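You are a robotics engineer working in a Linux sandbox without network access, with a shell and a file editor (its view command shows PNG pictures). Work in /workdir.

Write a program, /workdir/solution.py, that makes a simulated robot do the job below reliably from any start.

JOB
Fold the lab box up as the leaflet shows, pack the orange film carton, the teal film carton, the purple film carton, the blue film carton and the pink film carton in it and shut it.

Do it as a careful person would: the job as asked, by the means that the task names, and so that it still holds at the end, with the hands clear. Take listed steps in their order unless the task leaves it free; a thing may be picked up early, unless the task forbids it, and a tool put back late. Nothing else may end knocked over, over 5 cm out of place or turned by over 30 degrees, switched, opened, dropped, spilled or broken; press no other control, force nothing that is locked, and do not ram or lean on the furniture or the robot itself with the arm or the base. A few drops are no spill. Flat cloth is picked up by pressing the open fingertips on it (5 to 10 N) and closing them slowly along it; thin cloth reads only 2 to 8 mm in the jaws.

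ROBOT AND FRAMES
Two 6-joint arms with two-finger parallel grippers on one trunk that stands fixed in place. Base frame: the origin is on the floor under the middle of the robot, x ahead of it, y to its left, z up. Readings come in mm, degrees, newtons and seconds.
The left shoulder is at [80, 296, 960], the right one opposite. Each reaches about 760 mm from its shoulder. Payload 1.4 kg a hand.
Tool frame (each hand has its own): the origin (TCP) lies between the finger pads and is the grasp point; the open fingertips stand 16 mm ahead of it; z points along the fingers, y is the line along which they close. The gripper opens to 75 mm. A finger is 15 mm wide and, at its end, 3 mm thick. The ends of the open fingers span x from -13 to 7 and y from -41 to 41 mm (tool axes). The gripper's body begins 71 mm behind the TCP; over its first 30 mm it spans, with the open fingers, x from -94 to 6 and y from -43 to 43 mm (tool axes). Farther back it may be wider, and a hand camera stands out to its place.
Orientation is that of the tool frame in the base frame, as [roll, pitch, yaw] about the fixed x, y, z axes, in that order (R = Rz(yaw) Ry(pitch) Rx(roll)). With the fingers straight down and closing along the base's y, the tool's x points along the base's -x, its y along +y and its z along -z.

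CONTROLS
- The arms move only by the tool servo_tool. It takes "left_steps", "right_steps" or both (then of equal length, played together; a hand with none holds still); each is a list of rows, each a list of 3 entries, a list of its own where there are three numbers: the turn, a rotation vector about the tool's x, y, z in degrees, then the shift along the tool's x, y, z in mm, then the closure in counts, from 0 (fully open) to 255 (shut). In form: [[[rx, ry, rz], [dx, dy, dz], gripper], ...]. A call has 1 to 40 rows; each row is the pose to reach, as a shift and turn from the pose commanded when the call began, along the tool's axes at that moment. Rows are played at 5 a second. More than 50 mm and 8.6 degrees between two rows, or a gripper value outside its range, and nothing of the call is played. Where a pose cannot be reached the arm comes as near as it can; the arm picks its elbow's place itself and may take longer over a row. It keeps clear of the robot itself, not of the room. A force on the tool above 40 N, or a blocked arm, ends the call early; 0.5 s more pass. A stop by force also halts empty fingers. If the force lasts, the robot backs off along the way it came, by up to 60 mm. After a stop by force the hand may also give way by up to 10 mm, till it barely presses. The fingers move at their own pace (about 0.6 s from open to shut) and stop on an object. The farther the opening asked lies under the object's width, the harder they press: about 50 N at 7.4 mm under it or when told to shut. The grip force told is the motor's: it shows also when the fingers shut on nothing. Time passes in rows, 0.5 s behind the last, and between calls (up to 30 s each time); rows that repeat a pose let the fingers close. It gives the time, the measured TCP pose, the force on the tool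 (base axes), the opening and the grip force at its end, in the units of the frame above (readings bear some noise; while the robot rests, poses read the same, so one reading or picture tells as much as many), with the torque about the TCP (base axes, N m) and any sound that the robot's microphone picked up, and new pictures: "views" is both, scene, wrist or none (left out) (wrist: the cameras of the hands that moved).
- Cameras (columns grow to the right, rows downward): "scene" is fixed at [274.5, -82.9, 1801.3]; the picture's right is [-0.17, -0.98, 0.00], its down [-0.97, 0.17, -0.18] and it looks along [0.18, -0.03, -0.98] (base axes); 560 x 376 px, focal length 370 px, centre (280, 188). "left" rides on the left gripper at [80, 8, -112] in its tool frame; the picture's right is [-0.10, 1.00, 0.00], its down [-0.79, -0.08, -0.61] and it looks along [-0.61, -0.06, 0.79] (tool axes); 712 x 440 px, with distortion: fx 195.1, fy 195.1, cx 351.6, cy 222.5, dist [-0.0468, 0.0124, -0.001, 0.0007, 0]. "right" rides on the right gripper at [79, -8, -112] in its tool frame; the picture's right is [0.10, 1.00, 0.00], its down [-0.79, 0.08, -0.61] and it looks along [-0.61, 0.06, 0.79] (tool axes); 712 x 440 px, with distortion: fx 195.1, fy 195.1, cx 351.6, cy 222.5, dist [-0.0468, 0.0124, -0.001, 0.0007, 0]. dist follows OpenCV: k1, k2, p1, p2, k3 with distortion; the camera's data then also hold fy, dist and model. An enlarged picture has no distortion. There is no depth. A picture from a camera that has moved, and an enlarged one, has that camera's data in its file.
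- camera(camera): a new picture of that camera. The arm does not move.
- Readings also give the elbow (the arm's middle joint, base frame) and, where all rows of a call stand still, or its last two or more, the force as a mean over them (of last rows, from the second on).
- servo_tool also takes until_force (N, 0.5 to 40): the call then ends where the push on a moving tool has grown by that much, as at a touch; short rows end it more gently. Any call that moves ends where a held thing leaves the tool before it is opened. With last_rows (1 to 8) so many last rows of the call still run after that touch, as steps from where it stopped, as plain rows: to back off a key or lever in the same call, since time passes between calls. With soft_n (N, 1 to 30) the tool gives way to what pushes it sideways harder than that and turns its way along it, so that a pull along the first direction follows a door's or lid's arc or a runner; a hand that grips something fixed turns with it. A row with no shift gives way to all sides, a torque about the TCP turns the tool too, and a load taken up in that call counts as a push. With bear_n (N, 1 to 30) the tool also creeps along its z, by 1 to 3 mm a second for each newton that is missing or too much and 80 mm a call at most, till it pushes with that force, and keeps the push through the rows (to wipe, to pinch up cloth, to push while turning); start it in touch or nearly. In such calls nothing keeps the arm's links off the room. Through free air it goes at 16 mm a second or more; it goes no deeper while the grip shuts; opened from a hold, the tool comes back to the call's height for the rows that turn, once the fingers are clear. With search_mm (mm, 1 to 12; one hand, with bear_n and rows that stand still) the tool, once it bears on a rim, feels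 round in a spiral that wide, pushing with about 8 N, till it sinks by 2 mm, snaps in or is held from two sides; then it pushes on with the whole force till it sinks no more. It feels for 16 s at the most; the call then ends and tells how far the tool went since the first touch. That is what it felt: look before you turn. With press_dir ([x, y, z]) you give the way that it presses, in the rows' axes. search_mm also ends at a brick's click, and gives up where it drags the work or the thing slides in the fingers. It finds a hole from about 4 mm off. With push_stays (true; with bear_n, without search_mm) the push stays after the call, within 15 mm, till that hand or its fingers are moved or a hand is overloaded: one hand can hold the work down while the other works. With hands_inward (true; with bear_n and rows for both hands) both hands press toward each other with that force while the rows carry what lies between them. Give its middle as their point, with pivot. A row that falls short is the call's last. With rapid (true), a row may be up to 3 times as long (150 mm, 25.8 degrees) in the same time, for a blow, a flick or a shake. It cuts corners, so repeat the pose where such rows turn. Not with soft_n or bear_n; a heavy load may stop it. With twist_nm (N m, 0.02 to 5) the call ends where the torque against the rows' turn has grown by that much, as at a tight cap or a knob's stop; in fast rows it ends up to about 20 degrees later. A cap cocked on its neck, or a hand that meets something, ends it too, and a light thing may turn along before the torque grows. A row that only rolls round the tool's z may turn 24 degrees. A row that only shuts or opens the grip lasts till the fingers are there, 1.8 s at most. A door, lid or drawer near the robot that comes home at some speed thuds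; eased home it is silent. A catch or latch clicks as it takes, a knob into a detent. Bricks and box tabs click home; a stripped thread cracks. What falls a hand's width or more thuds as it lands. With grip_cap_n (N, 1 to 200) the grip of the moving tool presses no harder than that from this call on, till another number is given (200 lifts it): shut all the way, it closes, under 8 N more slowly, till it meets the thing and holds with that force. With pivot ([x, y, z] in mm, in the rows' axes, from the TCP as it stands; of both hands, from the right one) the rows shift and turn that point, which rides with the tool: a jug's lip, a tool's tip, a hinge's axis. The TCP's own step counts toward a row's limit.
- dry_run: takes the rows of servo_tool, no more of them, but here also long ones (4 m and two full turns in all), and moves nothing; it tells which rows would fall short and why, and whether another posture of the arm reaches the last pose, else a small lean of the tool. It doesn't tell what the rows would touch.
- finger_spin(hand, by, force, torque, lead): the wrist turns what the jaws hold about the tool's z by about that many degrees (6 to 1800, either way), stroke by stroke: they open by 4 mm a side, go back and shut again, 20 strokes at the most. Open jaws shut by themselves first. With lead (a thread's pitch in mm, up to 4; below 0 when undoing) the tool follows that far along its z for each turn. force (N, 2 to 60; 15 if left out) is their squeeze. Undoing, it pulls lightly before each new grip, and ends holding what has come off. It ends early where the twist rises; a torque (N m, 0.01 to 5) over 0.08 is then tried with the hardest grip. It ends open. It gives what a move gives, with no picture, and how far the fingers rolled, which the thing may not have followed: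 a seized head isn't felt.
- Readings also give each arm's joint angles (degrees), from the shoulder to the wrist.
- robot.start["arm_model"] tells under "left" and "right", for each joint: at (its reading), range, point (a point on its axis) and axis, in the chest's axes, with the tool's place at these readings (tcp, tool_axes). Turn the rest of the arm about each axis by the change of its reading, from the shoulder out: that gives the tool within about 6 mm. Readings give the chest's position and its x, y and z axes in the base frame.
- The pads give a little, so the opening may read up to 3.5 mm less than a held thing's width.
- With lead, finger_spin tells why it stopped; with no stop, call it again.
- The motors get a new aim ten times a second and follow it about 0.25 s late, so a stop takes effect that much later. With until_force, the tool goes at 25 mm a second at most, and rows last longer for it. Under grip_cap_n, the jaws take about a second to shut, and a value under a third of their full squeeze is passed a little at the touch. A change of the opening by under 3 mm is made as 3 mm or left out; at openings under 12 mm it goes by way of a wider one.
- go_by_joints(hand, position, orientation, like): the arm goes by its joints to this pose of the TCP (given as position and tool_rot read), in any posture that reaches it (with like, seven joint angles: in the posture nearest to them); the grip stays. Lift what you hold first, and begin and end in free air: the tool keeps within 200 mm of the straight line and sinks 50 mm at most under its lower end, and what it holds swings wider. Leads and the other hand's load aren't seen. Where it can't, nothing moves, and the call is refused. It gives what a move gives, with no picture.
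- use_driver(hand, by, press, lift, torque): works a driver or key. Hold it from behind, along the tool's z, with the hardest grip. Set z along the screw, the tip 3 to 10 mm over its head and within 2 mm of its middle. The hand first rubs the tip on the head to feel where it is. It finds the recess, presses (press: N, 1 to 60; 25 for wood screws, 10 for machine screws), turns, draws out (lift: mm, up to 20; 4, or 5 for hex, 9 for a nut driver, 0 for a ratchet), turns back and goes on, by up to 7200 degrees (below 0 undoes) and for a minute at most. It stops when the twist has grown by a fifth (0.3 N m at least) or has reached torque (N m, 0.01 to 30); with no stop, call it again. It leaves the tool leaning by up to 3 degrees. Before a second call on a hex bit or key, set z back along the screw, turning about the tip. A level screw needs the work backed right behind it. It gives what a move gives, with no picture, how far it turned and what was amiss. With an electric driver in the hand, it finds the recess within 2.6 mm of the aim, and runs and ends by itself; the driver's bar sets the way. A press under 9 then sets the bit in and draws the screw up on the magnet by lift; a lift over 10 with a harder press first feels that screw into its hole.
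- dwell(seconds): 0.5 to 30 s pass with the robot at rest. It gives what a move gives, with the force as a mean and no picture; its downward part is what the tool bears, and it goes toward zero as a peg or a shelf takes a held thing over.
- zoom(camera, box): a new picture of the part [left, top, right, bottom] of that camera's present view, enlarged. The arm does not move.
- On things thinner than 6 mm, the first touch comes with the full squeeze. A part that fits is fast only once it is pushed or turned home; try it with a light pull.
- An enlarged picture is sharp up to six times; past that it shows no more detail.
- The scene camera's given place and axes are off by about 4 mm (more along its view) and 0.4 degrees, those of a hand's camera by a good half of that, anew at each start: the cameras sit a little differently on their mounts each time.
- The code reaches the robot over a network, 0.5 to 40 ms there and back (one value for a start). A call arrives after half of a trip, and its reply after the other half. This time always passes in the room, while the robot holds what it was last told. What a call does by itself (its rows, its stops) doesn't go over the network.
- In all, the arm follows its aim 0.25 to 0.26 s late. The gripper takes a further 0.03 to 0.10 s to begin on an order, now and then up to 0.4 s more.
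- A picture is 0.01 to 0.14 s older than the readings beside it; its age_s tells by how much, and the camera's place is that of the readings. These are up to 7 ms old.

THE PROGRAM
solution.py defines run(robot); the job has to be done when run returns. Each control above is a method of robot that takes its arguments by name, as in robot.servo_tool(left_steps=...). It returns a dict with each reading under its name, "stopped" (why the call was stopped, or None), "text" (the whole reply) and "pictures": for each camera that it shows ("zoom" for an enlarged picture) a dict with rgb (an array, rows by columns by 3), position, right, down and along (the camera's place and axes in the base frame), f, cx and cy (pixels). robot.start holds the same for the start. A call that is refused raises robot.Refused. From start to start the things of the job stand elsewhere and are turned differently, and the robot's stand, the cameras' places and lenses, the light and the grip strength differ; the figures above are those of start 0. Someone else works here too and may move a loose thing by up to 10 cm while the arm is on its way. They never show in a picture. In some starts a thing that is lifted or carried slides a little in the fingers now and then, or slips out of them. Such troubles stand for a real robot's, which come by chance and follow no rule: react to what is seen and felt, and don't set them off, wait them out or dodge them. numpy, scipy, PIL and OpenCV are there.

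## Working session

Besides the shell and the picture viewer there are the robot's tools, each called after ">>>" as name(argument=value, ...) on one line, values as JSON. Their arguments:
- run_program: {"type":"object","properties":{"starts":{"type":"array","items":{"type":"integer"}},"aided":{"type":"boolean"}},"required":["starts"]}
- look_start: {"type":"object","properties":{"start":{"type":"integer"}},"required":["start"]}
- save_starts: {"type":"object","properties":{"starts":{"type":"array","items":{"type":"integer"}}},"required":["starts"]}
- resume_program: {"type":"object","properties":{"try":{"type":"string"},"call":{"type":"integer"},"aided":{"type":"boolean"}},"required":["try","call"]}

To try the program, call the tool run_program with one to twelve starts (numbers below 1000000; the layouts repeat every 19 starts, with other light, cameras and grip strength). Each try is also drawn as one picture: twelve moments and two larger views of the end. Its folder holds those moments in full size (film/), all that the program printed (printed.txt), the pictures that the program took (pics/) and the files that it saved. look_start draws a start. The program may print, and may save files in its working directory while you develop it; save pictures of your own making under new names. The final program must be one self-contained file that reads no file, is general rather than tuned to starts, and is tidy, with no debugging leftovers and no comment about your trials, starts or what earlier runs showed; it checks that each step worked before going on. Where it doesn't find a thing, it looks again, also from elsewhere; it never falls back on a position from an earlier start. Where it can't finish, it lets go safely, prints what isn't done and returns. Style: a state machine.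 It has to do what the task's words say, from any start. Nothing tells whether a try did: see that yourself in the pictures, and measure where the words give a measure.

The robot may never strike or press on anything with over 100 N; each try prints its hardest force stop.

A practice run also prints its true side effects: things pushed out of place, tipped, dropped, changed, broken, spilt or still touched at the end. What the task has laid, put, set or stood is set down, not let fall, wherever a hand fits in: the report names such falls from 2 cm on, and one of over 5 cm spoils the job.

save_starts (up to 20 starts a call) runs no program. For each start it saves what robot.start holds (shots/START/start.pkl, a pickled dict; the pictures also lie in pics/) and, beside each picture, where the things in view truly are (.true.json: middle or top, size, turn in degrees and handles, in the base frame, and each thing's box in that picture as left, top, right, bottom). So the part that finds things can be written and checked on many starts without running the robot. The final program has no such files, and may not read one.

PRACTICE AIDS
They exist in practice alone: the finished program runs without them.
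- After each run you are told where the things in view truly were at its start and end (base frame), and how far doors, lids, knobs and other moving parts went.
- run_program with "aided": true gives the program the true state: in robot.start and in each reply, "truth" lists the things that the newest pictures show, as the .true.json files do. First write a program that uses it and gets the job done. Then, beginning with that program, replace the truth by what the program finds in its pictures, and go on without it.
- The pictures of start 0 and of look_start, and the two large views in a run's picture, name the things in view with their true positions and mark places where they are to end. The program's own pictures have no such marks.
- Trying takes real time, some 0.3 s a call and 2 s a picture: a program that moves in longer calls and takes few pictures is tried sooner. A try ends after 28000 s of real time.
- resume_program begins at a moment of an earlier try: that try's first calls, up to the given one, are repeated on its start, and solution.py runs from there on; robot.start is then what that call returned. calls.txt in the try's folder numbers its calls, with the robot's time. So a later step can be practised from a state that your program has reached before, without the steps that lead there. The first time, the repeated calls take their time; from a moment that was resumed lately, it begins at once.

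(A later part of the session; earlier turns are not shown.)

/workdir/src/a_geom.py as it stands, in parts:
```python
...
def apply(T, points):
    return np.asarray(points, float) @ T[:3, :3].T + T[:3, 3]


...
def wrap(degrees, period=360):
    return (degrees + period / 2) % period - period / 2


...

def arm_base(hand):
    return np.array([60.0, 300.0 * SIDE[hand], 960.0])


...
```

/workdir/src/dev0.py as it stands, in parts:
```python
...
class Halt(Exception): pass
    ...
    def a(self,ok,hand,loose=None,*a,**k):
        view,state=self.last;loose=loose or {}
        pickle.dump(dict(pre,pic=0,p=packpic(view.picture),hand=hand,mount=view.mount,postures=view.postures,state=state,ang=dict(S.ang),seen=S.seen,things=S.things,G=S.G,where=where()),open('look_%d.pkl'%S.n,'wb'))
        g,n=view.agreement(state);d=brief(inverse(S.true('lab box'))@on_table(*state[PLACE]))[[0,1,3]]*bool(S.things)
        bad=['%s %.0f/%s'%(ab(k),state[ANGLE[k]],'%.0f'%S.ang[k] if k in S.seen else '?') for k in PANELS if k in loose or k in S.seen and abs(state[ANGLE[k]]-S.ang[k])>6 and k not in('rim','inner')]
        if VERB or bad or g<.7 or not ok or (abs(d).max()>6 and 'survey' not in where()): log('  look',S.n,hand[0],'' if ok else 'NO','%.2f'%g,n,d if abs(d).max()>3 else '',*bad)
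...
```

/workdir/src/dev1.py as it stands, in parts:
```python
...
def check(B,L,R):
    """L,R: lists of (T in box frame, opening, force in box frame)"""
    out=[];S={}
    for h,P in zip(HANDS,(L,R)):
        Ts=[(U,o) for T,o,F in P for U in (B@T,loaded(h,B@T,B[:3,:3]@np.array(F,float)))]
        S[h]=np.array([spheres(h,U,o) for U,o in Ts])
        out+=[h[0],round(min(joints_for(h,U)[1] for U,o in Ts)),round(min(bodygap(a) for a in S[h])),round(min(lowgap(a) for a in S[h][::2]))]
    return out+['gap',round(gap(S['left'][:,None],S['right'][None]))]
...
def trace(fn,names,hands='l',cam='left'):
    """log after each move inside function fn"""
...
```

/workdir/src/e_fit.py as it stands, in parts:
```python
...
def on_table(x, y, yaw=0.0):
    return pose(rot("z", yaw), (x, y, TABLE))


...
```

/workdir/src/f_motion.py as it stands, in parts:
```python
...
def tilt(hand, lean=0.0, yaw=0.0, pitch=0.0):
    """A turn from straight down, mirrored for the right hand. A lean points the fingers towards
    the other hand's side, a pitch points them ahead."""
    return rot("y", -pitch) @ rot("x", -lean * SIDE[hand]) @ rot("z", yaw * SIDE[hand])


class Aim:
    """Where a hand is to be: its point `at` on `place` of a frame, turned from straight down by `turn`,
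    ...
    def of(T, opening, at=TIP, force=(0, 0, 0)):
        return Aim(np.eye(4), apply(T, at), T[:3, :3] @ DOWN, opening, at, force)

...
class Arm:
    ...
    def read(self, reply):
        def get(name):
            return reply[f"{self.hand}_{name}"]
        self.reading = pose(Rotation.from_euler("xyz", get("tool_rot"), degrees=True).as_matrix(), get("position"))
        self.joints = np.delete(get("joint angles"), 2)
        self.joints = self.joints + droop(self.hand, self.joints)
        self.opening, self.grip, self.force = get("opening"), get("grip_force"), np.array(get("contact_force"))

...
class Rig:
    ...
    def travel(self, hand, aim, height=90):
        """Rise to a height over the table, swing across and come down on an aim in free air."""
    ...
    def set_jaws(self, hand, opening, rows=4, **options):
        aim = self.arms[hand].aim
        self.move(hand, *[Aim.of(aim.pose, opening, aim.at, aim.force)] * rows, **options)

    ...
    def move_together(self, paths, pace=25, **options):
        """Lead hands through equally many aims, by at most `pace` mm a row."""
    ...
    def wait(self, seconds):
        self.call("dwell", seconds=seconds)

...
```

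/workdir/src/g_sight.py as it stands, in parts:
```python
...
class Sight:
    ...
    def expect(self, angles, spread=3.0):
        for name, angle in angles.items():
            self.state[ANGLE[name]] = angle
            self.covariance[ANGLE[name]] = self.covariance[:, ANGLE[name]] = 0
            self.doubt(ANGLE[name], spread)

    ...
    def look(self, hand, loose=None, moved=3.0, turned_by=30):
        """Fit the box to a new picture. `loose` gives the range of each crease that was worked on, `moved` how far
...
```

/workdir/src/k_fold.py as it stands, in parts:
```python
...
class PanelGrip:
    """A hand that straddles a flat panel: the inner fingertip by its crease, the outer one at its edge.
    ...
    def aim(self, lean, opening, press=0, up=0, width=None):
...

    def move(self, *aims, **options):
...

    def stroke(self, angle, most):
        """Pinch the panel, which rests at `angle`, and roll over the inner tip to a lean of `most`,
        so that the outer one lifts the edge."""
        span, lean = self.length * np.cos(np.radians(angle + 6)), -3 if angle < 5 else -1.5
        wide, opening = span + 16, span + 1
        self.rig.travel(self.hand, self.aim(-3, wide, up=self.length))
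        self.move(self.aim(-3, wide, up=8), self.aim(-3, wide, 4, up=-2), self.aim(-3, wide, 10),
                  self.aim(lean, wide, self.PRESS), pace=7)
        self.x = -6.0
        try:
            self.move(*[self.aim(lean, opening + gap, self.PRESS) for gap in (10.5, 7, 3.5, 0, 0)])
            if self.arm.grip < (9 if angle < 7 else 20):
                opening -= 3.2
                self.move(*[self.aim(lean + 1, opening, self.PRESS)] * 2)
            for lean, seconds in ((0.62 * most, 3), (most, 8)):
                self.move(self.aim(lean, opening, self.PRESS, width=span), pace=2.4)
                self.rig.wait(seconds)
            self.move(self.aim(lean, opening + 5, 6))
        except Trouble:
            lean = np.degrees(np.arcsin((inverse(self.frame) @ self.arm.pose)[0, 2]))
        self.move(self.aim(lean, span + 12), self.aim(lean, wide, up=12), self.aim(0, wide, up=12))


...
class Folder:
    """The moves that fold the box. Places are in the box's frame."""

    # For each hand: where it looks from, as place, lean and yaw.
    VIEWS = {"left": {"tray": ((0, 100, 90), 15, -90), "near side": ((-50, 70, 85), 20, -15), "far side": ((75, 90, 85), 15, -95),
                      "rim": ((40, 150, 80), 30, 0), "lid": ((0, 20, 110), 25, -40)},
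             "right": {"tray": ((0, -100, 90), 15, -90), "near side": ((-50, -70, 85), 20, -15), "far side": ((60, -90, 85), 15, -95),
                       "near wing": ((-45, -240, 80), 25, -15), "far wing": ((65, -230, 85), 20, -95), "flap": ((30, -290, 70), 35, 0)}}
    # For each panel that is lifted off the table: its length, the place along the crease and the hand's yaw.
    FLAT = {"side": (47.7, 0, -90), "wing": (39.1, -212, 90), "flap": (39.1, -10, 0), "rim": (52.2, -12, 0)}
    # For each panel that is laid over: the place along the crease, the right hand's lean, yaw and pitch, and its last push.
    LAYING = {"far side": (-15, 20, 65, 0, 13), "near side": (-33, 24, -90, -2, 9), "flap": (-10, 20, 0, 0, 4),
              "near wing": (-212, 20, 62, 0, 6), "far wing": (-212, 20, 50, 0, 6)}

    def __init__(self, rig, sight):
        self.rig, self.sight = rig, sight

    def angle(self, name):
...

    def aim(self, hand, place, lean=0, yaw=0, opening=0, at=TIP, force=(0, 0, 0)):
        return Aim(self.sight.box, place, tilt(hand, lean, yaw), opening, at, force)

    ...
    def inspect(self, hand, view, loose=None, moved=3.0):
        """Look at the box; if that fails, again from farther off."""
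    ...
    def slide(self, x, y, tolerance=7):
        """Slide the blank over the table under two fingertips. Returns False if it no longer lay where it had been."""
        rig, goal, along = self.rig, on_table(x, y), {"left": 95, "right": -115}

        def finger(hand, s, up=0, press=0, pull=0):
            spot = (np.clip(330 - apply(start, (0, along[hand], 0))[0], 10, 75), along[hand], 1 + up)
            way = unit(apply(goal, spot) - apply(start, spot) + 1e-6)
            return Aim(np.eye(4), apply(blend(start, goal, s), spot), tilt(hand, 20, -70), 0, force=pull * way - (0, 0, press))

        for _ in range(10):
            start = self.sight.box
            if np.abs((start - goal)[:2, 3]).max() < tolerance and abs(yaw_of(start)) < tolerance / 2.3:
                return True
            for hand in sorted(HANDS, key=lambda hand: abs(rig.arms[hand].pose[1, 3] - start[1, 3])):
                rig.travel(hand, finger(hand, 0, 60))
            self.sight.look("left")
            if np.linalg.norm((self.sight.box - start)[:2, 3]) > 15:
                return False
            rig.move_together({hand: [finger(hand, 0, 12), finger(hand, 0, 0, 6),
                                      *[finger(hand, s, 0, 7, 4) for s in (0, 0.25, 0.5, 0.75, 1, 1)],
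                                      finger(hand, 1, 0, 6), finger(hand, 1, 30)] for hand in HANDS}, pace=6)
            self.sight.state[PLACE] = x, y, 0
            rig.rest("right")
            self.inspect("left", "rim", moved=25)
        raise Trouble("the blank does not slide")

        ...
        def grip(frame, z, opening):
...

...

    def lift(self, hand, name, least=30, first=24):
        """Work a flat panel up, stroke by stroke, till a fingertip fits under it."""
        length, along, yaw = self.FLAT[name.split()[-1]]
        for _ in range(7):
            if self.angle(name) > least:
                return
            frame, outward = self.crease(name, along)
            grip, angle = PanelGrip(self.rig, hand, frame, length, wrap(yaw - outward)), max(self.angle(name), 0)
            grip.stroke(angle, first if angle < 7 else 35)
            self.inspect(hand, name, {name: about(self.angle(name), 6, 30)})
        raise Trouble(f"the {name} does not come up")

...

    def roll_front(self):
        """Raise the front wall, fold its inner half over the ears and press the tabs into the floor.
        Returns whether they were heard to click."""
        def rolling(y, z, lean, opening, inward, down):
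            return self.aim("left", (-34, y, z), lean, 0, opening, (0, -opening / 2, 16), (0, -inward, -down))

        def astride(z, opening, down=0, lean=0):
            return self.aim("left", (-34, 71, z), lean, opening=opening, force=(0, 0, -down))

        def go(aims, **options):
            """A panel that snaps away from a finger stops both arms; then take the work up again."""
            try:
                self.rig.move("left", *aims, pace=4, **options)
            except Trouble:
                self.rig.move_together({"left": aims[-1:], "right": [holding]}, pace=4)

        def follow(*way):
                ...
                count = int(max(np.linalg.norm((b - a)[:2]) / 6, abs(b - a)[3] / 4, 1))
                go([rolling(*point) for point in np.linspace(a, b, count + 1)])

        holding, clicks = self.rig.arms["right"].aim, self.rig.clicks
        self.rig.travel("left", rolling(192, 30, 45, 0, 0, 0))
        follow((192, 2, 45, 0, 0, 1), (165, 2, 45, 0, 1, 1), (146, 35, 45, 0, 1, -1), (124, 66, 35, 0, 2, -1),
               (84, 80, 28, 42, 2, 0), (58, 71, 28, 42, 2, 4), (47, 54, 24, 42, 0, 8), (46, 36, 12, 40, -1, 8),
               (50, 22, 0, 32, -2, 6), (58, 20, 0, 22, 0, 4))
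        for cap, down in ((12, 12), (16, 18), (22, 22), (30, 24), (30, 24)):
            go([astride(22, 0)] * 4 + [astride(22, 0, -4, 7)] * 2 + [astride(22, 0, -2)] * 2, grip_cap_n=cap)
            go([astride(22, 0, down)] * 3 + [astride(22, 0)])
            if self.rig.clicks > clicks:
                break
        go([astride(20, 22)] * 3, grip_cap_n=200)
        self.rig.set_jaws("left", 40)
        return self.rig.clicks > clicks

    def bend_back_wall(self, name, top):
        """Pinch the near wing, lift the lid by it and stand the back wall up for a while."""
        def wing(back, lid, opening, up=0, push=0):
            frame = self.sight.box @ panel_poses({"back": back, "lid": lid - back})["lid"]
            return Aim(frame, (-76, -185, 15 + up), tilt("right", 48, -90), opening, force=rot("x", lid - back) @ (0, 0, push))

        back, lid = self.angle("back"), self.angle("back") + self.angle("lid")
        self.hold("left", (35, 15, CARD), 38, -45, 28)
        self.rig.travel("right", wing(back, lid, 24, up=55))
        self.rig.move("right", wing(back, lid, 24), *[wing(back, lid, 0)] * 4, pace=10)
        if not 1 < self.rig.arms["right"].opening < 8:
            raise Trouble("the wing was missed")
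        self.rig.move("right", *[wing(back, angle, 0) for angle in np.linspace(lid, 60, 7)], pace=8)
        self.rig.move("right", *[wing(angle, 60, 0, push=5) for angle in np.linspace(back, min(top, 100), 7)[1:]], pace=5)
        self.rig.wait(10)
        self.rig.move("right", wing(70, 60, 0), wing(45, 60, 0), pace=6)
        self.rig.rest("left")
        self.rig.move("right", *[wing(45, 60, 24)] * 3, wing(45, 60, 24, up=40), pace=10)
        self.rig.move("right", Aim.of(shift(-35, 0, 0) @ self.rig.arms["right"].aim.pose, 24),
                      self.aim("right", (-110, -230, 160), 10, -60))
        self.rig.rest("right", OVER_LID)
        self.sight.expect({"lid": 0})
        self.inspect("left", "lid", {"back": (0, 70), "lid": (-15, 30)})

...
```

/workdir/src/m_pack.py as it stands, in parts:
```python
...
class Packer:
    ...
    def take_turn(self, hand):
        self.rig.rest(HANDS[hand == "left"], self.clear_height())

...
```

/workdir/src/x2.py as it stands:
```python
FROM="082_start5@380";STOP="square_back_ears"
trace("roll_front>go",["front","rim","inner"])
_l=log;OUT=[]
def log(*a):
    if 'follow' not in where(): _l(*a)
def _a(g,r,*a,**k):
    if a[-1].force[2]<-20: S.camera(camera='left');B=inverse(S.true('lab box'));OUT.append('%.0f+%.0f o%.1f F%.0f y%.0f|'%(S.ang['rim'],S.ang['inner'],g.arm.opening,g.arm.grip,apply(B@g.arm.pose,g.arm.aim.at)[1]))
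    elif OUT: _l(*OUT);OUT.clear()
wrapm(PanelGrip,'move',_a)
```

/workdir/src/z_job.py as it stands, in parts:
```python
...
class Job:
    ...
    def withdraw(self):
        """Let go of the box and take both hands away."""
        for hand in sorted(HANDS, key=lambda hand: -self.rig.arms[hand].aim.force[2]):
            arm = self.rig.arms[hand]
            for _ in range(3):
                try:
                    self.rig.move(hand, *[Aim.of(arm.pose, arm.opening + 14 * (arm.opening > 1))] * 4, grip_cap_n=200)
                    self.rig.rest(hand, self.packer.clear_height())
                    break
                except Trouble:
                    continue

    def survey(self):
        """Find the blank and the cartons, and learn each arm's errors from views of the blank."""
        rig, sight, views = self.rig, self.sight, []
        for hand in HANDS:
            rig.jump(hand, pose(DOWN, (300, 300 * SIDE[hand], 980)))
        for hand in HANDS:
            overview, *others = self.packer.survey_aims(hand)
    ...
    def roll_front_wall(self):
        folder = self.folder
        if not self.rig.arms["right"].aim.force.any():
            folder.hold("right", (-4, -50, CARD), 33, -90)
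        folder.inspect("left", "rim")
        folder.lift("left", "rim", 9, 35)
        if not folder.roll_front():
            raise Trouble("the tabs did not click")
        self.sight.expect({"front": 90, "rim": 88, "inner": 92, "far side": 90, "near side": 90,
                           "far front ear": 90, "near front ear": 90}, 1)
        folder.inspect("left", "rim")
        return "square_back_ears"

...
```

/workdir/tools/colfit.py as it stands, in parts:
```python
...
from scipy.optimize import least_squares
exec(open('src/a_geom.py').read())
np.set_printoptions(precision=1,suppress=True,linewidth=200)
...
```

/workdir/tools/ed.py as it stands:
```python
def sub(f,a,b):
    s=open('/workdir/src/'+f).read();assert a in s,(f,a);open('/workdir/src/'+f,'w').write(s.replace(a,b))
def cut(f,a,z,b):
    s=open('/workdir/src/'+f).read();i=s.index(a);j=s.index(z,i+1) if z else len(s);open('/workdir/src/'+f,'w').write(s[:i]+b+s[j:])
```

```bash
cd /workdir && ./lg
```

```text
== runs/085_start5
# roll_front_wall 381 t=834
0+-0 o68.1 F0 y123| 0+-0 o53.6 F3 y121| 1+0 o53.3 F15 y122| 14+14 o52.2 F10 y118| 1+4 o47.7 F0 y116|
  look 403 l  1.00 144  rim 5/1 FS 90/84
1+4 o66.6 F0 y122| 1+4 o53.6 F6 y121| 3+6 o51.1 F12 y124| 15+19 o50.0 F6 y119| 19+28 o47.7 F0 y118|
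  look 422 l  0.99 141  rim 16/5 FS 90/82
   436 [91, 58, 121] l [-35  72  22] [-35  71  21] o9 [-4  3 -1] [388  42   1]
   438 [90, 59, 120] l [-35  72  22] [-34  71  21] o9 [ 3 -1 -1] [388  42   1]
   440 [90, 59, 120] l [-35  72  22] [-36  71  21] o9 [-4  3 -1] [388  42   1]
   442 [90, 60, 119] l [-35  72  22] [-34  73  21] o9 [-4  0  1] [388  42   1]
   444 [90, 60, 120] l [-35  71  22] [-35  70  21] o8 [-5  3 -2] [388  43   1]
   446 [90, 60, 119] l [-35  71  22] [-35  70  21] o8 [-2  1  3] [388  43   1]
   448 [90, 60, 120] l [-35  71  22] [-35  70  22] o8 [-2  2 -2] [388  43   1]
   450 [90, 60, 120] l [-35  71  22] [-33  72  22] o8 [ 1 -1 -1] [388  43   1]
   452 [90, 60, 120] l [-35  71  22] [-36  71  22] o8 [-5  3 -2] [388  43   1]
   454 [90, 60, 119] l [-35  71  22] [-34  73  21] o8 [-5  1  3] [388  43   1]
   456 [89, 50, 108] l [-35  71  20] [-35  65  19] o22 [ 2 -1  3] [388  43   1]
TROUBLE 457 the tabs did not click roll_front_wall
END 458 t=972 front 87 rim 46 inner 100 FFE 89 FS 88 NFE 89 NS 88 FBE 82 NBE 84
```

```bash
cd /workdir && cat > /tmp/e.py <<'E'
import sys;sys.path.insert(0,'tools')
from ed import *
f='k_fold.py'
sub(f,'"rim": ((40, 150, 80), 30, 0), "lid"','"front": ((40, 150, 80), 30, 0), "inner": ((40, 160, 80), 30, 0), "lid"')
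sub(f,'self.inspect("left", "rim"','self.inspect("left", "front"')
sub(f,'"rim": (52.2, -12, 0)','"inner": (45.2, -12, 0)')
sub(f,'least=30, first=24):','least=30):')
sub(f,'''            grip, angle = PanelGrip(self.rig, hand, frame, length, wrap(yaw - outward)), max(self.angle(name), 0)
            grip.stroke(angle, first if angle < 7 else 35)''','''            PanelGrip(self.rig, hand, frame, length, wrap(yaw - outward)).stroke(max(self.angle(name), 0))''')
sub(f,'''    def stroke(self, angle, most):
        """Pinch the panel, which rests at `angle`, and roll over the inner tip to a lean of `most`,
        so that the outer one lifts the edge."""''','''    def stroke(self, angle):
        """Pinch the panel, which rests at `angle`, and roll over the inner tip, so that the outer one lifts the edge."""''')
sub(f,'((0.62 * most, 3), (most, 8)):','((15, 3), (24, 7)) if angle < 7 else ((22, 3), (35, 8)):')
cut(f,'        for cap, down in ((12, 12)','    def bend_back_wall','''        for _ in range(3):
            go([astride(22, 0)] * 4 + [astride(22, 0, -4, 7)] * 2 + [astride(22, 0)] * 2, grip_cap_n=12)
            self.rig.wait(8)
            go([astride(22, 0, 20)] * 3 + [astride(22, 0)])
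            go([astride(22, 22)] * 3, grip_cap_n=200)
            follow((60, 22, 0, 22, 0, 0), (36, 30, 0, 50, 0, 0), (36, 66, 0, 50, 0, 0))
            go([pressing(70), pressing(49, 6), *[pressing(46, 24)] * 5, pressing(49), pressing(70)], pace=10)
            if self.rig.clicks > clicks:
                return True
            go([rolling(30, 66, 0, 58, 0, 0), rolling(30, 22, 0, 58, 0, 0)], pace=10)
            follow((30, 22, 0, 58, 0, 0), (58, 22, 0, 22, 0, 0))
        return False

''')
sub(f,'''        def go(aims, **options):''','''        def pressing(z, down=0):
            return self.aim("left", (-10, 58, z), 45, force=(0, -down / 12, -down))

        def go(aims, pace=4, **options):''')
sub(f,'self.rig.move("left", *aims, pace=4, **options)','self.rig.move("left", *aims, pace=pace, **options)')
sub('z_job.py','folder.lift("left", "rim", 9, 35)','folder.lift("left", "inner", 11)')
sub('z_job.py','inspect("left", "rim"','inspect("left", "front"')
E
python3 /tmp/e.py && sed -i "s/if 'follow' not in where(): _l(\*a)/_l(*a)/" src/x2.py && sed -i 's/\["front","rim","inner"\]/["front","rim","inner","far front ear","near front ear"]/' src/x2.py && ./mk '' x2
```

```text
(no output)
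```

>>> resume_program(try="082_start5", call=380, aided=true)

```text
start 5: the program ran to its end; ended at 1034 s after 97 calls; force stops 0; side effects: lab box is still touched; picture: runs/086_start5/film.png
truly, at the start (base frame, mm): lab box middle [328.0, 95.0, 741.0], turned 176.0 degrees; orange film carton middle [562.0, 38.0, 754.0], turned 94.0 degrees; lab box inside top [328.0, 93.0, 743.0], turned 176.0 degrees; teal film carton middle [519.0, -58.0, 754.0], turned 64.0 degrees; purple film carton middle [525.0, 155.0, 754.0], turned 114.0 degrees; blue film carton middle [514.0, -151.0, 758.0], turned -91.0 degrees; pink film carton middle [354.0, -290.0, 758.0], turned -5.0 degrees; lab box front wall middle [336.0, 196.0, 741.0], turned to -0.0 degrees (shut 90.0, open 0.0); lab box wall top middle [338.0, 223.0, 741.0], turned to -0.0 degrees (shut 90.0, open 0.0); lab box inner wall middle [340.0, 250.0, 741.0], turned to 0.0 degrees (shut 90.0, open 0.0); lab box left front ear middle [441.0, 190.0, 741.0], turned to -0.0 degrees (shut 90.0, open 0.0); lab box left side middle [434.0, 87.0, 741.0], turned to -0.0 degrees (shut 90.0, open 0.0); lab box right front ear middle [230.0, 205.0, 741.0], turned to -0.0 degrees (shut 90.0, open 0.0); lab box right side middle [223.0, 103.0, 741.0], turned to -0.0 degrees (shut 90.0, open 0.0); lab box lid flap middle [307.0, -191.0, 741.0], turned to 0.0 degrees (shut 90.0, open 0.0); lab box lid middle [314.0, -101.0, 741.0], turned to 0.0 degrees (shut 90.0, open 0.0)
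truly, at the end (base frame, mm): lab box middle [395.0, 47.0, 741.0], turned -177.0 degrees; orange film carton middle [459.0, 291.0, 754.0], turned -89.0 degrees; lab box inside top [396.0, 46.0, 743.0], turned -177.0 degrees; teal film carton middle [422.0, -317.0, 754.0], turned 45.0 degrees; purple film carton middle [541.0, 154.0, 754.0], turned -89.0 degrees; blue film carton middle [497.0, -311.0, 758.0], turned 92.0 degrees; pink film carton middle [556.0, -285.0, 758.0], turned -88.0 degrees; lab box right front ear middle [341.0, 119.0, 765.0], turned to 89.0 degrees (shut 90.0, open 0.0); lab box back wall middle [400.0, -53.0, 742.0], turned to 0.0 degrees (shut 90.0, open 0.0); lab box right back ear middle [345.0, -31.0, 765.0], turned to 84.1 degrees (shut 90.0, open 0.0); lab box front wall middle [391.0, 146.0, 751.0], turned to 23.0 degrees (shut 90.0, open 0.0); lab box inner wall middle [390.0, 161.0, 786.0], turned to 71.2 degrees (shut 90.0, open 0.0); lab box left back ear middle [454.0, -27.0, 766.0], turned to 82.3 degrees (shut 90.0, open 0.0); lab box wall top middle [390.0, 170.0, 763.0], turned to 25.2 degrees (shut 90.0, open 0.0); lab box right side middle [315.0, 44.0, 766.0], turned to 91.9 degrees (shut 90.0, open 0.0); lab box left front ear middle [445.0, 125.0, 766.0], turned to 85.8 degrees (shut 90.0, open 0.0)
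truly, parts that move: lab box front wall turns from 90 (shut) to 0 (open) degrees: -0 at the start, -0.1 to 90.6 on the way, 23 at the end; lab box wall top turns from 90 (shut) to 0 (open) degrees: -0 at the start, -0.5 to 58.1 on the way, 25.2 at the end; lab box inner wall turns from 90 (shut) to 0 (open) degrees: 0 at the start, 0 to 125.5 on the way, 71.2 at the end; lab box left front ear turns from 90 (shut) to 0 (open) degrees: -0 at the start, -0 to 104.3 on the way, 85.8 at the end; lab box left side turns from 90 (shut) to 0 (open) degrees: -0 at the start, -0 to 89.4 on the way, 87.2 at the end; lab box right front ear turns from 90 (shut) to 0 (open) degrees: -0 at the start, -0 to 91 on the way, 89 at the end; lab box right side turns from 90 (shut) to 0 (open) degrees: -0 at the start, -0 to 91.9 on the way, 91.9 at the end; lab box lid flap turns from 90 (shut) to 0 (open) degrees: 0 at the start, 0 to 0 on the way, 0 at the end
```

```bash
cd /workdir && ./lg
```

```text
== runs/086_start5
# roll_front_wall 381 t=834
0+-0 o60.3 F0 y128| 0+0 o47.0 F8 y127| -0+2 o44.8 F9 y130| 1+18 o44.0 F7 y127| 1+26 o44.0 F6 y125|
  look 403 l  1.00 156  inner 11/10
0+10 o59.6 F0 y126| -0+12 o46.2 F11 y128| -0+14 o44.0 F13 y130| 0+36 o43.3 F9 y126| 1+44 o41.1 F0 y126|
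  look 422 l  1.00 153  inner 21/21
  TEXT 432 stopped in row 7 (left hand): the held thing left the tool; CPM go>roll_front_wall>roll_front>follow>go
   436 [90, 35, 125, 90, 90] l [-35  72  22] [-34  67  25] o17 [-3  3  2] [388  42   1]
   439 [91, 58, 121, 90, 90] l [-35  72  22] [-33  73   3] o9 [ 1 -1 -4] [388  42   1]
   441 [89, 42, 115, 90, 90] l [-35  72  22] [-32  67  21] o22 [ 0 -1 -2] [388  42   1]
   445 [41, 27, 74, 86, 90] l [-9 60 70] [-8 62 69] o0 [ 0  1 -3] [388  42   2]
   447 [6, 34, 106, 86, 90] l [-33  31  22] [-23  24  27] o57 [2 0 3] [388  43   2]
   450 [23, 26, 73, 86, 90] l [-33  72  22] [-35  71  22] o3 [-2  2  1] [388  43   2]
   453 [23, 26, 73, 86, 90] l [-33  72  22] [-32  73  13] o3 [-1  0  0] [388  43   2]
   455 [23, 24, 70, 86, 90] l [-33  72  22] [-35  71  21] o22 [ 0  0 -1] [388  43   2]
   459 [23, 25, 74, 86, 90] l [-9 59 70] [-7 61 67] o0 [ 0  0 -3] [388  43   2]
   461 [19, 25, 71, 86, 90] l [-33  31  22] [-36  30  21] o58 [1 0 1] [388  43   2]
   464 [23, 25, 71, 86, 90] l [-33  72  22] [-38  72  20] o3 [-4  2  1] [388  43   2]
   467 [23, 25, 71, 86, 89] l [-33  72  22] [-35  74  14] o3 [-4  0 -3] [388  43   2]
   469 [23, 24, 70, 86, 89] l [-33  72  22] [-35  72  20] o22 [ 0  0 -2] [388  43   2]
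   473 [23, 26, 74, 86, 89] l [-9 59 70] [-8 61 67] o0 [-1 -1 -3] [388  43   2]
   475 [19, 25, 72, 86, 89] l [-33  31  22] [-36  29  22] o58 [0 0 2] [388  43   2]
TROUBLE 476 the tabs did not click roll_front_wall
END 477 t=1033 front 23 rim 25 inner 71 FFE 86 FS 87 NFE 89 NS 92 FBE 82 NBE 84
```

```bash
cd /workdir && cat > src/x3.py <<'E'
FROM="086_start5@436"
trace("go",["front","rim","inner","far front ear","near front ear","near side"])
def go(tag):
    F=JOB.folder;R=JOB.rig
    def astride(z, opening, down=0, lean=0):
        return F.aim("left", (-34, 71, z+14), lean, opening=opening, at=(0,0,2), force=(0, 0, -down))
    for z,down,lean,cap in((22,4,0,30),(22,4,-8,30),(22,6,-15,30),(22,6,-22,30),(22,6,-28,30),(22,0,0,30)):
        R.move("left",*[astride(z,0,down,lean)]*3,pace=4,grip_cap_n=cap)
E
./mk '' x3
```

```text
(no output)
```

>>> resume_program(try="086_start5", call=436, aided=true)

```text
start 5: the program ran to its end; ended at 951 s after 14 calls; force stops 0; side effects: lab box is still touched; lab box front is still touched; lab box inner is still touched; picture: runs/087_start5/film.png
truly, at the start (base frame, mm): lab box middle [328.0, 95.0, 741.0], turned 176.0 degrees; orange film carton middle [562.0, 38.0, 754.0], turned 94.0 degrees; lab box inside top [328.0, 93.0, 743.0], turned 176.0 degrees; teal film carton middle [519.0, -58.0, 754.0], turned 64.0 degrees; purple film carton middle [525.0, 155.0, 754.0], turned 114.0 degrees; blue film carton middle [514.0, -151.0, 758.0], turned -91.0 degrees; pink film carton middle [354.0, -290.0, 758.0], turned -5.0 degrees; lab box front wall middle [336.0, 196.0, 741.0], turned to -0.0 degrees (shut 90.0, open 0.0); lab box wall top middle [338.0, 223.0, 741.0], turned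 to -0.0 degrees (shut 90.0, open 0.0); lab box inner wall middle [340.0, 250.0, 741.0], turned to 0.0 degrees (shut 90.0, open 0.0); lab box left front ear middle [441.0, 190.0, 741.0], turned to -0.0 degrees (shut 90.0, open 0.0); lab box left side middle [434.0, 87.0, 741.0], turned to -0.0 degrees (shut 90.0, open 0.0); lab box right front ear middle [230.0, 205.0, 741.0], turned to -0.0 degrees (shut 90.0, open 0.0); lab box right side middle [223.0, 103.0, 741.0], turned to -0.0 degrees (shut 90.0, open 0.0); lab box lid flap middle [307.0, -191.0, 741.0], turned to 0.0 degrees (shut 90.0, open 0.0); lab box lid middle [314.0, -101.0, 741.0], turned to 0.0 degrees (shut 90.0, open 0.0)
truly, at the end (base frame, mm): lab box middle [395.0, 46.0, 741.0], turned -178.0 degrees; orange film carton middle [459.0, 291.0, 754.0], turned -89.0 degrees; lab box inside top [395.0, 44.0, 743.0], turned -178.0 degrees; teal film carton middle [422.0, -317.0, 754.0], turned 45.0 degrees; purple film carton middle [541.0, 154.0, 754.0], turned -89.0 degrees; blue film carton middle [497.0, -311.0, 758.0], turned 92.0 degrees; pink film carton middle [556.0, -285.0, 758.0], turned -88.0 degrees; lab box right front ear middle [339.0, 117.0, 767.0], turned to 90.0 degrees (shut 90.0, open 0.0); lab box inner wall middle [392.0, 116.0, 769.0], turned to 120.3 degrees (shut 90.0, open 0.0); lab box front wall middle [392.0, 122.0, 766.0], turned to 90.5 degrees (shut 90.0, open 0.0); lab box wall top middle [392.0, 119.0, 791.0], turned to 59.1 degrees (shut 90.0, open 0.0); lab box back wall middle [399.0, -55.0, 742.0], turned to 0.0 degrees (shut 90.0, open 0.0); lab box right back ear middle [343.0, -32.0, 766.0], turned to 84.1 degrees (shut 90.0, open 0.0); lab box left back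 ear middle [454.0, -29.0, 766.0], turned to 82.3 degrees (shut 90.0, open 0.0); lab box left front ear middle [445.0, 121.0, 767.0], turned to 90.0 degrees (shut 90.0, open 0.0); lab box right side middle [313.0, 42.0, 766.0], turned to 87.9 degrees (shut 90.0, open 0.0)
truly, parts that move: lab box front wall turns from 90 (shut) to 0 (open) degrees: -0 at the start, -0.1 to 90.6 on the way, 90.5 at the end; lab box wall top turns from 90 (shut) to 0 (open) degrees: -0 at the start, -0.5 to 60.9 on the way, 59.1 at the end; lab box inner wall turns from 90 (shut) to 0 (open) degrees: 0 at the start, 0 to 125 on the way, 120.3 at the end; lab box left front ear turns from 90 (shut) to 0 (open) degrees: -0 at the start, -0 to 104.3 on the way, 90 at the end; lab box left side turns from 90 (shut) to 0 (open) degrees: -0 at the start, -0 to 89.4 on the way, 87.9 at the end; lab box right front ear turns from 90 (shut) to 0 (open) degrees: -0 at the start, -0 to 91 on the way, 90 at the end; lab box right side turns from 90 (shut) to 0 (open) degrees: -0 at the start, -0 to 88 on the way, 87.9 at the end; lab box lid flap turns from 90 (shut) to 0 (open) degrees: 0 at the start, 0 to 0 on the way, 0 at the end
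```

```bash
cd /workdir && ./lg
```

```text
== runs/087_start5
   439 [91, 47, 125, 90, 90, 87] l [-35  72  36] [-32  72  37] o11 [1 0 7] [388  42   1]
   441 [91, 59, 120, 90, 90, 88] l [-35  72  36] [-34  70  36] o10 [-3  4  4] [388  42   1]
  TIGHT 442 {'gap': -2} go
   443 [90, 60, 119, 90, 90, 88] l [-35  72  36] [-33  69  36] o13 [-4  8  6] [388  42   1]
  TIGHT 444 {'gap': -24} go
  TEXT 444 the left forearm leant on something, up to 4 N go
   445 [90, 61, 119, 90, 90, 88] l [-35  72  36] [-33  68  37] o15 [-6  7  6] [388  42   1]
  TIGHT 446 {'gap': -36} go
  TEXT 446 the left forearm leant on something, up to 7 N go
   447 [90, 61, 119, 90, 90, 88] l [-35  72  36] [-33  67  38] o17 [-5  8  8] [388  42   1]
  TIGHT 448 {'gap': -30} go
  TEXT 448 the left forearm leant on something, up to 7 N go
   449 [90, 59, 120, 90, 90, 88] l [-35  72  36] [-32  71  36] o8 [ 4 -4 -1] [388  42   1]
END 450 t=951 front 90 rim 59 inner 120 FFE 90 FS 88 NFE 90 NS 88 FBE 82 NBE 84
```

```bash
cd /workdir && cat tools/env.py | head -20 && cat > /tmp/s.py <<'E'
import sys;sys.path.insert(0,'tools')
exec(open('tools/env.py').read())
res=[]
for xl,pl,xr,lr,yr,pr in product((-60,-45,60),(0,8,-15),(68,-68),(15,25,35,45),(-90,-60,90,60),(0,-12,-22,15)):
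    if xl*xr>0 or (xl<0)!=(pl>=0) and pl or (xr>0 and pr>0) or (xr<0 and pr<0): continue
    L=[(Aim(np.eye(4),(xl,72,28),tilt('left',0,0,pl),12).pose,12,(0,0,0))]
    R=[(Aim(np.eye(4),(xr,70,52),tilt('right',lr,yr,pr),0).pose,0,(0,0,-22))]
    o=[check(on_table(x,40),L,R) for x in(360,388)]
    m=[min(a[i] for a in o) for i in(1,2,5,6,9)]
    res.append((min(m[0]*3,m[1]*2,m[2]*3,m[3]*2,m[4]),xl,pl,xr,lr,yr,pr,m))
for r in sorted(res,reverse=True)[:25]: print(r)
E
python3 /tmp/s.py
```

```text
import os,glob;os.chdir('/tmp')
for f in sorted(glob.glob('/workdir/src/[a-z]_*.py'))+['/workdir/src/dev0.py','/workdir/src/dev1.py']: exec(open(f).read())
os.chdir('/workdir')
(30, -60, 8, 68, 45, -60, -12, [52, 29, 17, 192, 30])
(26, 60, 0, -68, 35, -90, 15, [32, 160, 56, 13, 26])
(21, 60, 0, -68, 25, -90, 15, [32, 160, 62, 19, 21])
(20, 60, 0, -68, 45, -90, 15, [32, 160, 46, 10, 27])
(18, 60, 0, -68, 25, 60, 0, [32, 160, 6, 36, 18])
(16, -45, 8, 68, 45, -60, -12, [55, 41, 17, 192, 16])
(16, -60, 8, 68, 45, 60, -22, [52, 29, 13, 210, 16])
(16, -60, 8, 68, 45, -60, 0, [52, 29, 40, 164, 16])
(16, -60, 8, 68, 45, -90, -12, [52, 29, 28, 199, 16])
(16, -60, 0, 68, 45, -60, -12, [50, 51, 17, 192, 16])
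(15, 60, 0, -68, 35, 60, 0, [32, 160, 5, 35, 33])
(14, 60, 0, -68, 15, -90, 15, [32, 160, 51, 25, 14])
(9, 60, 0, -68, 45, 60, 0, [32, 160, 3, 37, 49])
(6, -45, 8, 68, 45, -60, 0, [55, 41, 40, 164, 6])
(5, -45, 8, 68, 45, -90, -12, [55, 41, 28, 199, 5])
(4, 60, 0, -68, 15, 60, 0, [32, 160, 5, 40, 4])
(4, 60, 0, -68, 15, -60, 15, [32, 160, 50, 25, 4])
(4, -45, 0, 68, 45, -60, -12, [48, 63, 17, 192, 4])
(4, -60, 8, 68, 45, -90, 0, [52, 29, 47, 169, 4])
(2, -60, 0, 68, 45, -60, 0, [50, 51, 40, 164, 2])
(1, 60, 0, -68, 35, -60, 0, [32, 160, 62, 44, 1])
(1, -45, 8, 68, 45, 60, -22, [55, 41, 13, 210, 1])
(1, -45, 8, 68, 45, -90, 0, [55, 41, 47, 169, 1])
(-1, 60, 0, -68, 35, -90, 0, [32, 160, 62, 47, -1])
(-1, -45, 0, 68, 45, 60, 0, [48, 63, 15, 168, -1])
```

```bash
cd /workdir && cat > /tmp/s.py <<'E'
import sys;sys.path.insert(0,'tools')
exec(open('tools/env.py').read())
res=[]
for xl,pl,xr,lr,yr,pr in product((-55,),(0,6),(66,),(30,35,40),(-75,-60,-45,-30),(0,-7,-14)):
    L=[(Aim(np.eye(4),(xl,72,24),tilt('left',0,0,pl),12).pose,12,(0,0,0))]
    R=[(Aim(np.eye(4),(xr,y,z),tilt('right',lr,yr,pr),0).pose,0,(0,0,-f)) for y,z,f in((72,52,26),(72,66,0))]
    o=[check(on_table(x,40),L,R) for x in(358,392)]
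    m=[min(a[i] for a in o) for i in(1,2,5,6,9)]
    res.append((min(m[0]*3,m[1]*2,m[2]*3,m[3]*2,m[4]),xl,pl,xr,lr,yr,pr,m,apply(R[0][0],[(112,24,-100),(112,-24,-100)]).round()[:,2].min()))
for r in sorted(res,reverse=True)[:12]: print(r)
way=((192, 2, 45, 0), (146, 35, 45, 0), (124, 66, 35, 0),(84, 80, 28, 42), (58, 71, 28, 42), (47, 54, 24, 42), (46, 36, 12, 40),(50, 22, 0, 32), (58, 20, 0, 22))
for xl,pl in((-34,0),(-55,0),(-55,6)):
    L=[(Aim(np.eye(4),(xl,y,z),tilt('left',l,0,pl),o,(0,-o/2,16)).pose,o,(0,0,0)) for y,z,l,o in way]
    R=[(Aim(np.eye(4),(-4,-50,3),tilt('right',33,-90),0).pose,0,(0,0,-20))]
    print(xl,pl,[check(on_table(x,40),L,R) for x in(358,392)])
E
python3 /tmp/s.py
```

```text
(17, -55, 6, 66, 40, -30, -7, [54, 34, 7, 151, 17], np.float64(102.0))
(14, -55, 6, 66, 40, -45, -7, [54, 34, 9, 163, 14], np.float64(86.0))
(10, -55, 6, 66, 40, -60, -7, [54, 34, 13, 177, 10], np.float64(75.0))
(9, -55, 6, 66, 40, -30, 0, [54, 34, 26, 131, 9], np.float64(92.0))
(8, -55, 6, 66, 35, -30, 0, [54, 34, 16, 136, 8], np.float64(103.0))
(6, -55, 6, 66, 40, -45, 0, [54, 34, 27, 143, 6], np.float64(79.0))
(6, -55, 0, 66, 40, -45, -7, [50, 51, 9, 163, 6], np.float64(86.0))
(5, -55, 0, 66, 40, -30, -7, [50, 51, 7, 151, 5], np.float64(102.0))
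(4, -55, 0, 66, 40, -30, 0, [50, 51, 26, 131, 4], np.float64(92.0))
(3, -55, 6, 66, 40, -75, -7, [54, 34, 19, 188, 3], np.float64(68.0))
(0, -55, 6, 66, 40, -60, 0, [54, 34, 30, 158, 0], np.float64(71.0))
(0, -55, 0, 66, 40, -60, -7, [50, 51, 13, 177, 0], np.float64(75.0))
-34 0 [['l', 43, 59, 23, 'r', 56, 110, 56, 'gap', 27], ['l', 43, 93, 23, 'r', 61, 142, 56, 'gap', 27]]
-55 0 [['l', 43, 38, 23, 'r', 56, 110, 56, 'gap', 29], ['l', 43, 72, 23, 'r', 61, 142, 56, 'gap', 29]]
-55 6 [['l', 39, 29, 24, 'r', 56, 110, 56, 'gap', 29], ['l', 43, 62, 24, 'r', 61, 142, 56, 'gap', 29]]
```

```bash
cd /workdir && cat > /tmp/s.py <<'E'
import sys;sys.path.insert(0,'tools')
exec(open('tools/env.py').read())
for grid in (product((-58,),(8,),(68,),(40,46),(-60,-40,-20,0),(0,-5)),product((35,42),(0,-6),(-68,),(25,32,40),(-90,-70,-45),(8,15,22))):
  res=[]
  for xl,pl,xr,lr,yr,pr in grid:
    L=[(Aim(np.eye(4),(xl,72,28),tilt('left',0,0,pl),12).pose,12,(0,0,0))]
    R=[(Aim(np.eye(4),(xr,y,z),tilt('right',lr,yr,pr),0).pose,0,(0,0,-f)) for y,z,f in((72,52,26),(72,66,0))]
    o=[check(on_table(x,40),L,R) for x in(358,392)]
    m=[min(a[i] for a in o) for i in(1,2,5,6,9)]
    res.append((min(m[0]*3,m[1]*2,m[2]*3,m[3]*2,m[4]),xl,pl,xr,lr,yr,pr,m,int(apply(R[0][0],[(112,24,-100),(112,-24,-100)])[:,2].min())))
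  for r in sorted(res,reverse=True)[:8]: print(r)
E
python3 /tmp/s.py
```

```text
(31, -58, 8, 68, 46, 0, -5, [52, 29, 29, 130, 31], 124)
(29, -58, 8, 68, 40, 0, -5, [52, 29, 18, 134, 29], 134)
(25, -58, 8, 68, 46, 0, 0, [52, 29, 36, 117, 25], 115)
(25, -58, 8, 68, 40, 0, 0, [52, 29, 28, 120, 25], 125)
(23, -58, 8, 68, 46, -20, -5, [52, 29, 26, 135, 23], 97)
(22, -58, 8, 68, 40, -20, -5, [52, 29, 13, 141, 22], 110)
(20, -58, 8, 68, 46, -40, -5, [52, 29, 26, 148, 20], 73)
(18, -58, 8, 68, 46, -60, -5, [52, 29, 30, 166, 18], 57)
(18, 42, 0, -68, 32, -90, 22, [35, 141, 54, 9, 21], 79)
(18, 42, -6, -68, 32, -90, 22, [25, 158, 54, 9, 36], 79)
(18, 42, -6, -68, 25, -90, 15, [25, 158, 59, 12, 18], 101)
(18, 35, -6, -68, 32, -90, 22, [27, 151, 54, 9, 30], 79)
(17, 35, 0, -68, 32, -90, 22, [36, 134, 54, 9, 17], 79)
(16, 42, 0, -68, 25, -90, 22, [35, 141, 62, 8, 17], 96)
(16, 42, -6, -68, 40, -90, 15, [25, 158, 50, 8, 20], 62)
(16, 42, -6, -68, 32, -90, 15, [25, 158, 58, 8, 24], 83)
```

```bash
cd /workdir && cat > /tmp/e.py <<'E'
import sys;sys.path.insert(0,'tools')
from ed import *
f='k_fold.py'
cut(f,'    def roll_front(self):','    def bend_back_wall','''    def persist(self, hand, aims, pace=4, **options):
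        """A panel that snaps away from a finger stops both arms; then both take their work up again."""
        other = other_hand(hand)
        holding = self.rig.arms[other].aim
        try:
            self.rig.move(hand, *aims, pace=pace, **options)
        except Trouble:
            self.rig.move_together({hand: aims[-1:], other: [holding]}, pace=4)

    def roll_front(self):
        """Raise the front wall, fold its inner half over the ears and clasp the two lightly."""
        def rolling(y, z, lean, opening, inward, down):
            return self.aim("left", (-56, y, z), lean, 0, opening, (0, -opening / 2, 16), (0, -inward, -down), pitch=8)

        way = np.array([(192, 2, 45, 0, 0, 1), (165, 2, 45, 0, 1, 1), (146, 35, 45, 0, 1, -1), (124, 66, 35, 0, 2, -1),
                        (84, 80, 28, 42, 2, 0), (58, 71, 28, 42, 2, 4), (47, 54, 24, 42, 0, 8), (46, 36, 12, 40, -1, 8),
                        (50, 24, 0, 32, -2, 6), (58, 24, 0, 22, 0, 4)], float)
        self.rig.travel("left", rolling(192, 30, 45, 0, 0, 0))
        for a, b in zip(way, way[1:]):
            count = int(max(np.linalg.norm((b - a)[:2]) / 6, abs(b - a)[3] / 4, 1))
            self.persist("left", [rolling(*point) for point in np.linspace(a, b, count + 1)])
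        clasp = rolling(71, 26, 0, 0, 0, 0)
        self.persist("left", [clasp] * 4 + [rolling(71, 26, 8, 0, 0, -4)] * 2 + [clasp] * 2, grip_cap_n=14)
        self.persist("left", [rolling(71, 26, 0, 0, 0, 4)] * 2, grip_cap_n=6)
        self.sight.expect({"front": 90, "rim": 60, "inner": 120, "far front ear": 90, "near front ear": 90})

    def press_tabs(self):
        """Press on the rim with the right hand while the left one clasps the wall. Returns whether the tabs clicked."""
        def over(y, z, down=0):
            return self.aim("right", (66, y, z), 42, force=(0, 0, -down), pitch=-4)

        clicks = self.rig.clicks
        self.persist("right", [Aim.of(self.rig.arms["right"].aim.pose, 0), self.aim("right", (10, -65, 70), 36, -70),
                               over(-30, 80), over(20, 75)], pace=15)
        self.sight.look("right")
        for y in (71, 67, 75, 69, 73, 64):
            self.persist("right", [over(y, 68), over(y, 66), over(y, 52, 3), *[over(y, 50, 26)] * 5, over(y, 52), over(y, 68)], pace=6)
            if self.rig.clicks > clicks:
                break
        self.persist("right", [over(-30, 80)], pace=15)
        self.rig.set_jaws("left", 30, grip_cap_n=200)
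        return self.rig.clicks > clicks

''')
sub(f,'''force=(0, 0, 0)):
        return Aim(self.sight.box, place, tilt(hand, lean, yaw), opening, at, force)''','''force=(0, 0, 0), pitch=0):
        return Aim(self.sight.box, place, tilt(hand, lean, yaw, pitch), opening, at, force)''')
sub('a_geom.py','''def arm_base(hand):''','''def other_hand(hand):
    return "right" if hand == "left" else "left"


def arm_base(hand):''')
sub('m_pack.py','HANDS[hand == "left"]','other_hand(hand)')
sub('z_job.py','''        if not folder.roll_front():
            raise''','''        clicks = self.rig.clicks
        folder.roll_front()
        if not folder.press_tabs(clicks):
            raise''')
sub(f,'''def press_tabs(self):
        """Press on the rim with the right hand while the left one clasps the wall. Returns whether the tabs clicked."""''','''def press_tabs(self, clicks):
        """Press on the rim with the right hand while the left one clasps the wall.
        Returns whether the tabs were heard, which makes more than so many clicks."""''')
sub(f,'''        clicks = self.rig.clicks
        self.persist("right"''','''        self.persist("right"''')
E
python3 /tmp/e.py && sed -i 's/roll_front>go/persist/; s/"near front ear"\])/"near front ear"],hands="lr")/' src/x2.py && ./mk '' x2
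```

```text
(no output)
```

>>> resume_program(try="082_start5", call=380, aided=true)

```text
start 5: the program ran to its end; ended at 980 s after 86 calls; force stops 0; side effects: lab box front is still touched; lab box inner is still touched; picture: runs/088_start5/film.png
truly, at the start (base frame, mm): lab box middle [328.0, 95.0, 741.0], turned 176.0 degrees; orange film carton middle [562.0, 38.0, 754.0], turned 94.0 degrees; lab box inside top [328.0, 93.0, 743.0], turned 176.0 degrees; teal film carton middle [519.0, -58.0, 754.0], turned 64.0 degrees; purple film carton middle [525.0, 155.0, 754.0], turned 114.0 degrees; blue film carton middle [514.0, -151.0, 758.0], turned -91.0 degrees; pink film carton middle [354.0, -290.0, 758.0], turned -5.0 degrees; lab box front wall middle [336.0, 196.0, 741.0], turned to -0.0 degrees (shut 90.0, open 0.0); lab box wall top middle [338.0, 223.0, 741.0], turned to -0.0 degrees (shut 90.0, open 0.0); lab box inner wall middle [340.0, 250.0, 741.0], turned to 0.0 degrees (shut 90.0, open 0.0); lab box left front ear middle [441.0, 190.0, 741.0], turned to -0.0 degrees (shut 90.0, open 0.0); lab box left side middle [434.0, 87.0, 741.0], turned to -0.0 degrees (shut 90.0, open 0.0); lab box right front ear middle [230.0, 205.0, 741.0], turned to -0.0 degrees (shut 90.0, open 0.0); lab box right side middle [223.0, 103.0, 741.0], turned to -0.0 degrees (shut 90.0, open 0.0); lab box lid flap middle [307.0, -191.0, 741.0], turned to 0.0 degrees (shut 90.0, open 0.0); lab box lid middle [314.0, -101.0, 741.0], turned to 0.0 degrees (shut 90.0, open 0.0)
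truly, at the end (base frame, mm): lab box middle [394.0, 55.0, 741.0], turned -178.0 degrees; orange film carton middle [459.0, 291.0, 754.0], turned -89.0 degrees; lab box inside top [394.0, 53.0, 743.0], turned -178.0 degrees; teal film carton middle [422.0, -317.0, 754.0], turned 45.0 degrees; purple film carton middle [541.0, 154.0, 754.0], turned -89.0 degrees; blue film carton middle [497.0, -311.0, 758.0], turned 92.0 degrees; pink film carton middle [556.0, -285.0, 758.0], turned -88.0 degrees; lab box right front ear middle [339.0, 126.0, 766.0], turned to 89.5 degrees (shut 90.0, open 0.0); lab box inner wall middle [392.0, 115.0, 775.0], turned to 99.5 degrees (shut 90.0, open 0.0); lab box wall top middle [391.0, 131.0, 792.0], turned to 47.4 degrees (shut 90.0, open 0.0); lab box left back ear middle [452.0, -21.0, 766.0], turned to 82.2 degrees (shut 90.0, open 0.0); lab box front wall middle [391.0, 132.0, 766.0], turned to 87.1 degrees (shut 90.0, open 0.0); lab box right side middle [312.0, 52.0, 766.0], turned to 88.4 degrees (shut 90.0, open 0.0); lab box left side middle [476.0, 57.0, 766.0], turned to 87.9 degrees (shut 90.0, open 0.0); lab box back wall middle [397.0, -46.0, 742.0], turned to 0.0 degrees (shut 90.0, open 0.0); lab box right back ear middle [341.0, -23.0, 766.0], turned to 84.0 degrees (shut 90.0, open 0.0)
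truly, parts that move: lab box front wall turns from 90 (shut) to 0 (open) degrees: -0 at the start, -0.1 to 90.5 on the way, 87.1 at the end; lab box wall top turns from 90 (shut) to 0 (open) degrees: -0 at the start, -0.4 to 62.8 on the way, 47.4 at the end; lab box inner wall turns from 90 (shut) to 0 (open) degrees: 0 at the start, 0 to 124.5 on the way, 99.5 at the end; lab box left front ear turns from 90 (shut) to 0 (open) degrees: -0 at the start, -0 to 93.7 on the way, 90 at the end; lab box left side turns from 90 (shut) to 0 (open) degrees: -0 at the start, -0 to 89.2 on the way, 87.9 at the end; lab box right front ear turns from 90 (shut) to 0 (open) degrees: -0 at the start, -0 to 91.4 on the way, 89.5 at the end; lab box right side turns from 90 (shut) to 0 (open) degrees: -0 at the start, -0 to 88.5 on the way, 88.4 at the end; lab box lid flap turns from 90 (shut) to 0 (open) degrees: 0 at the start, 0 to 0 on the way, 0 at the end
```

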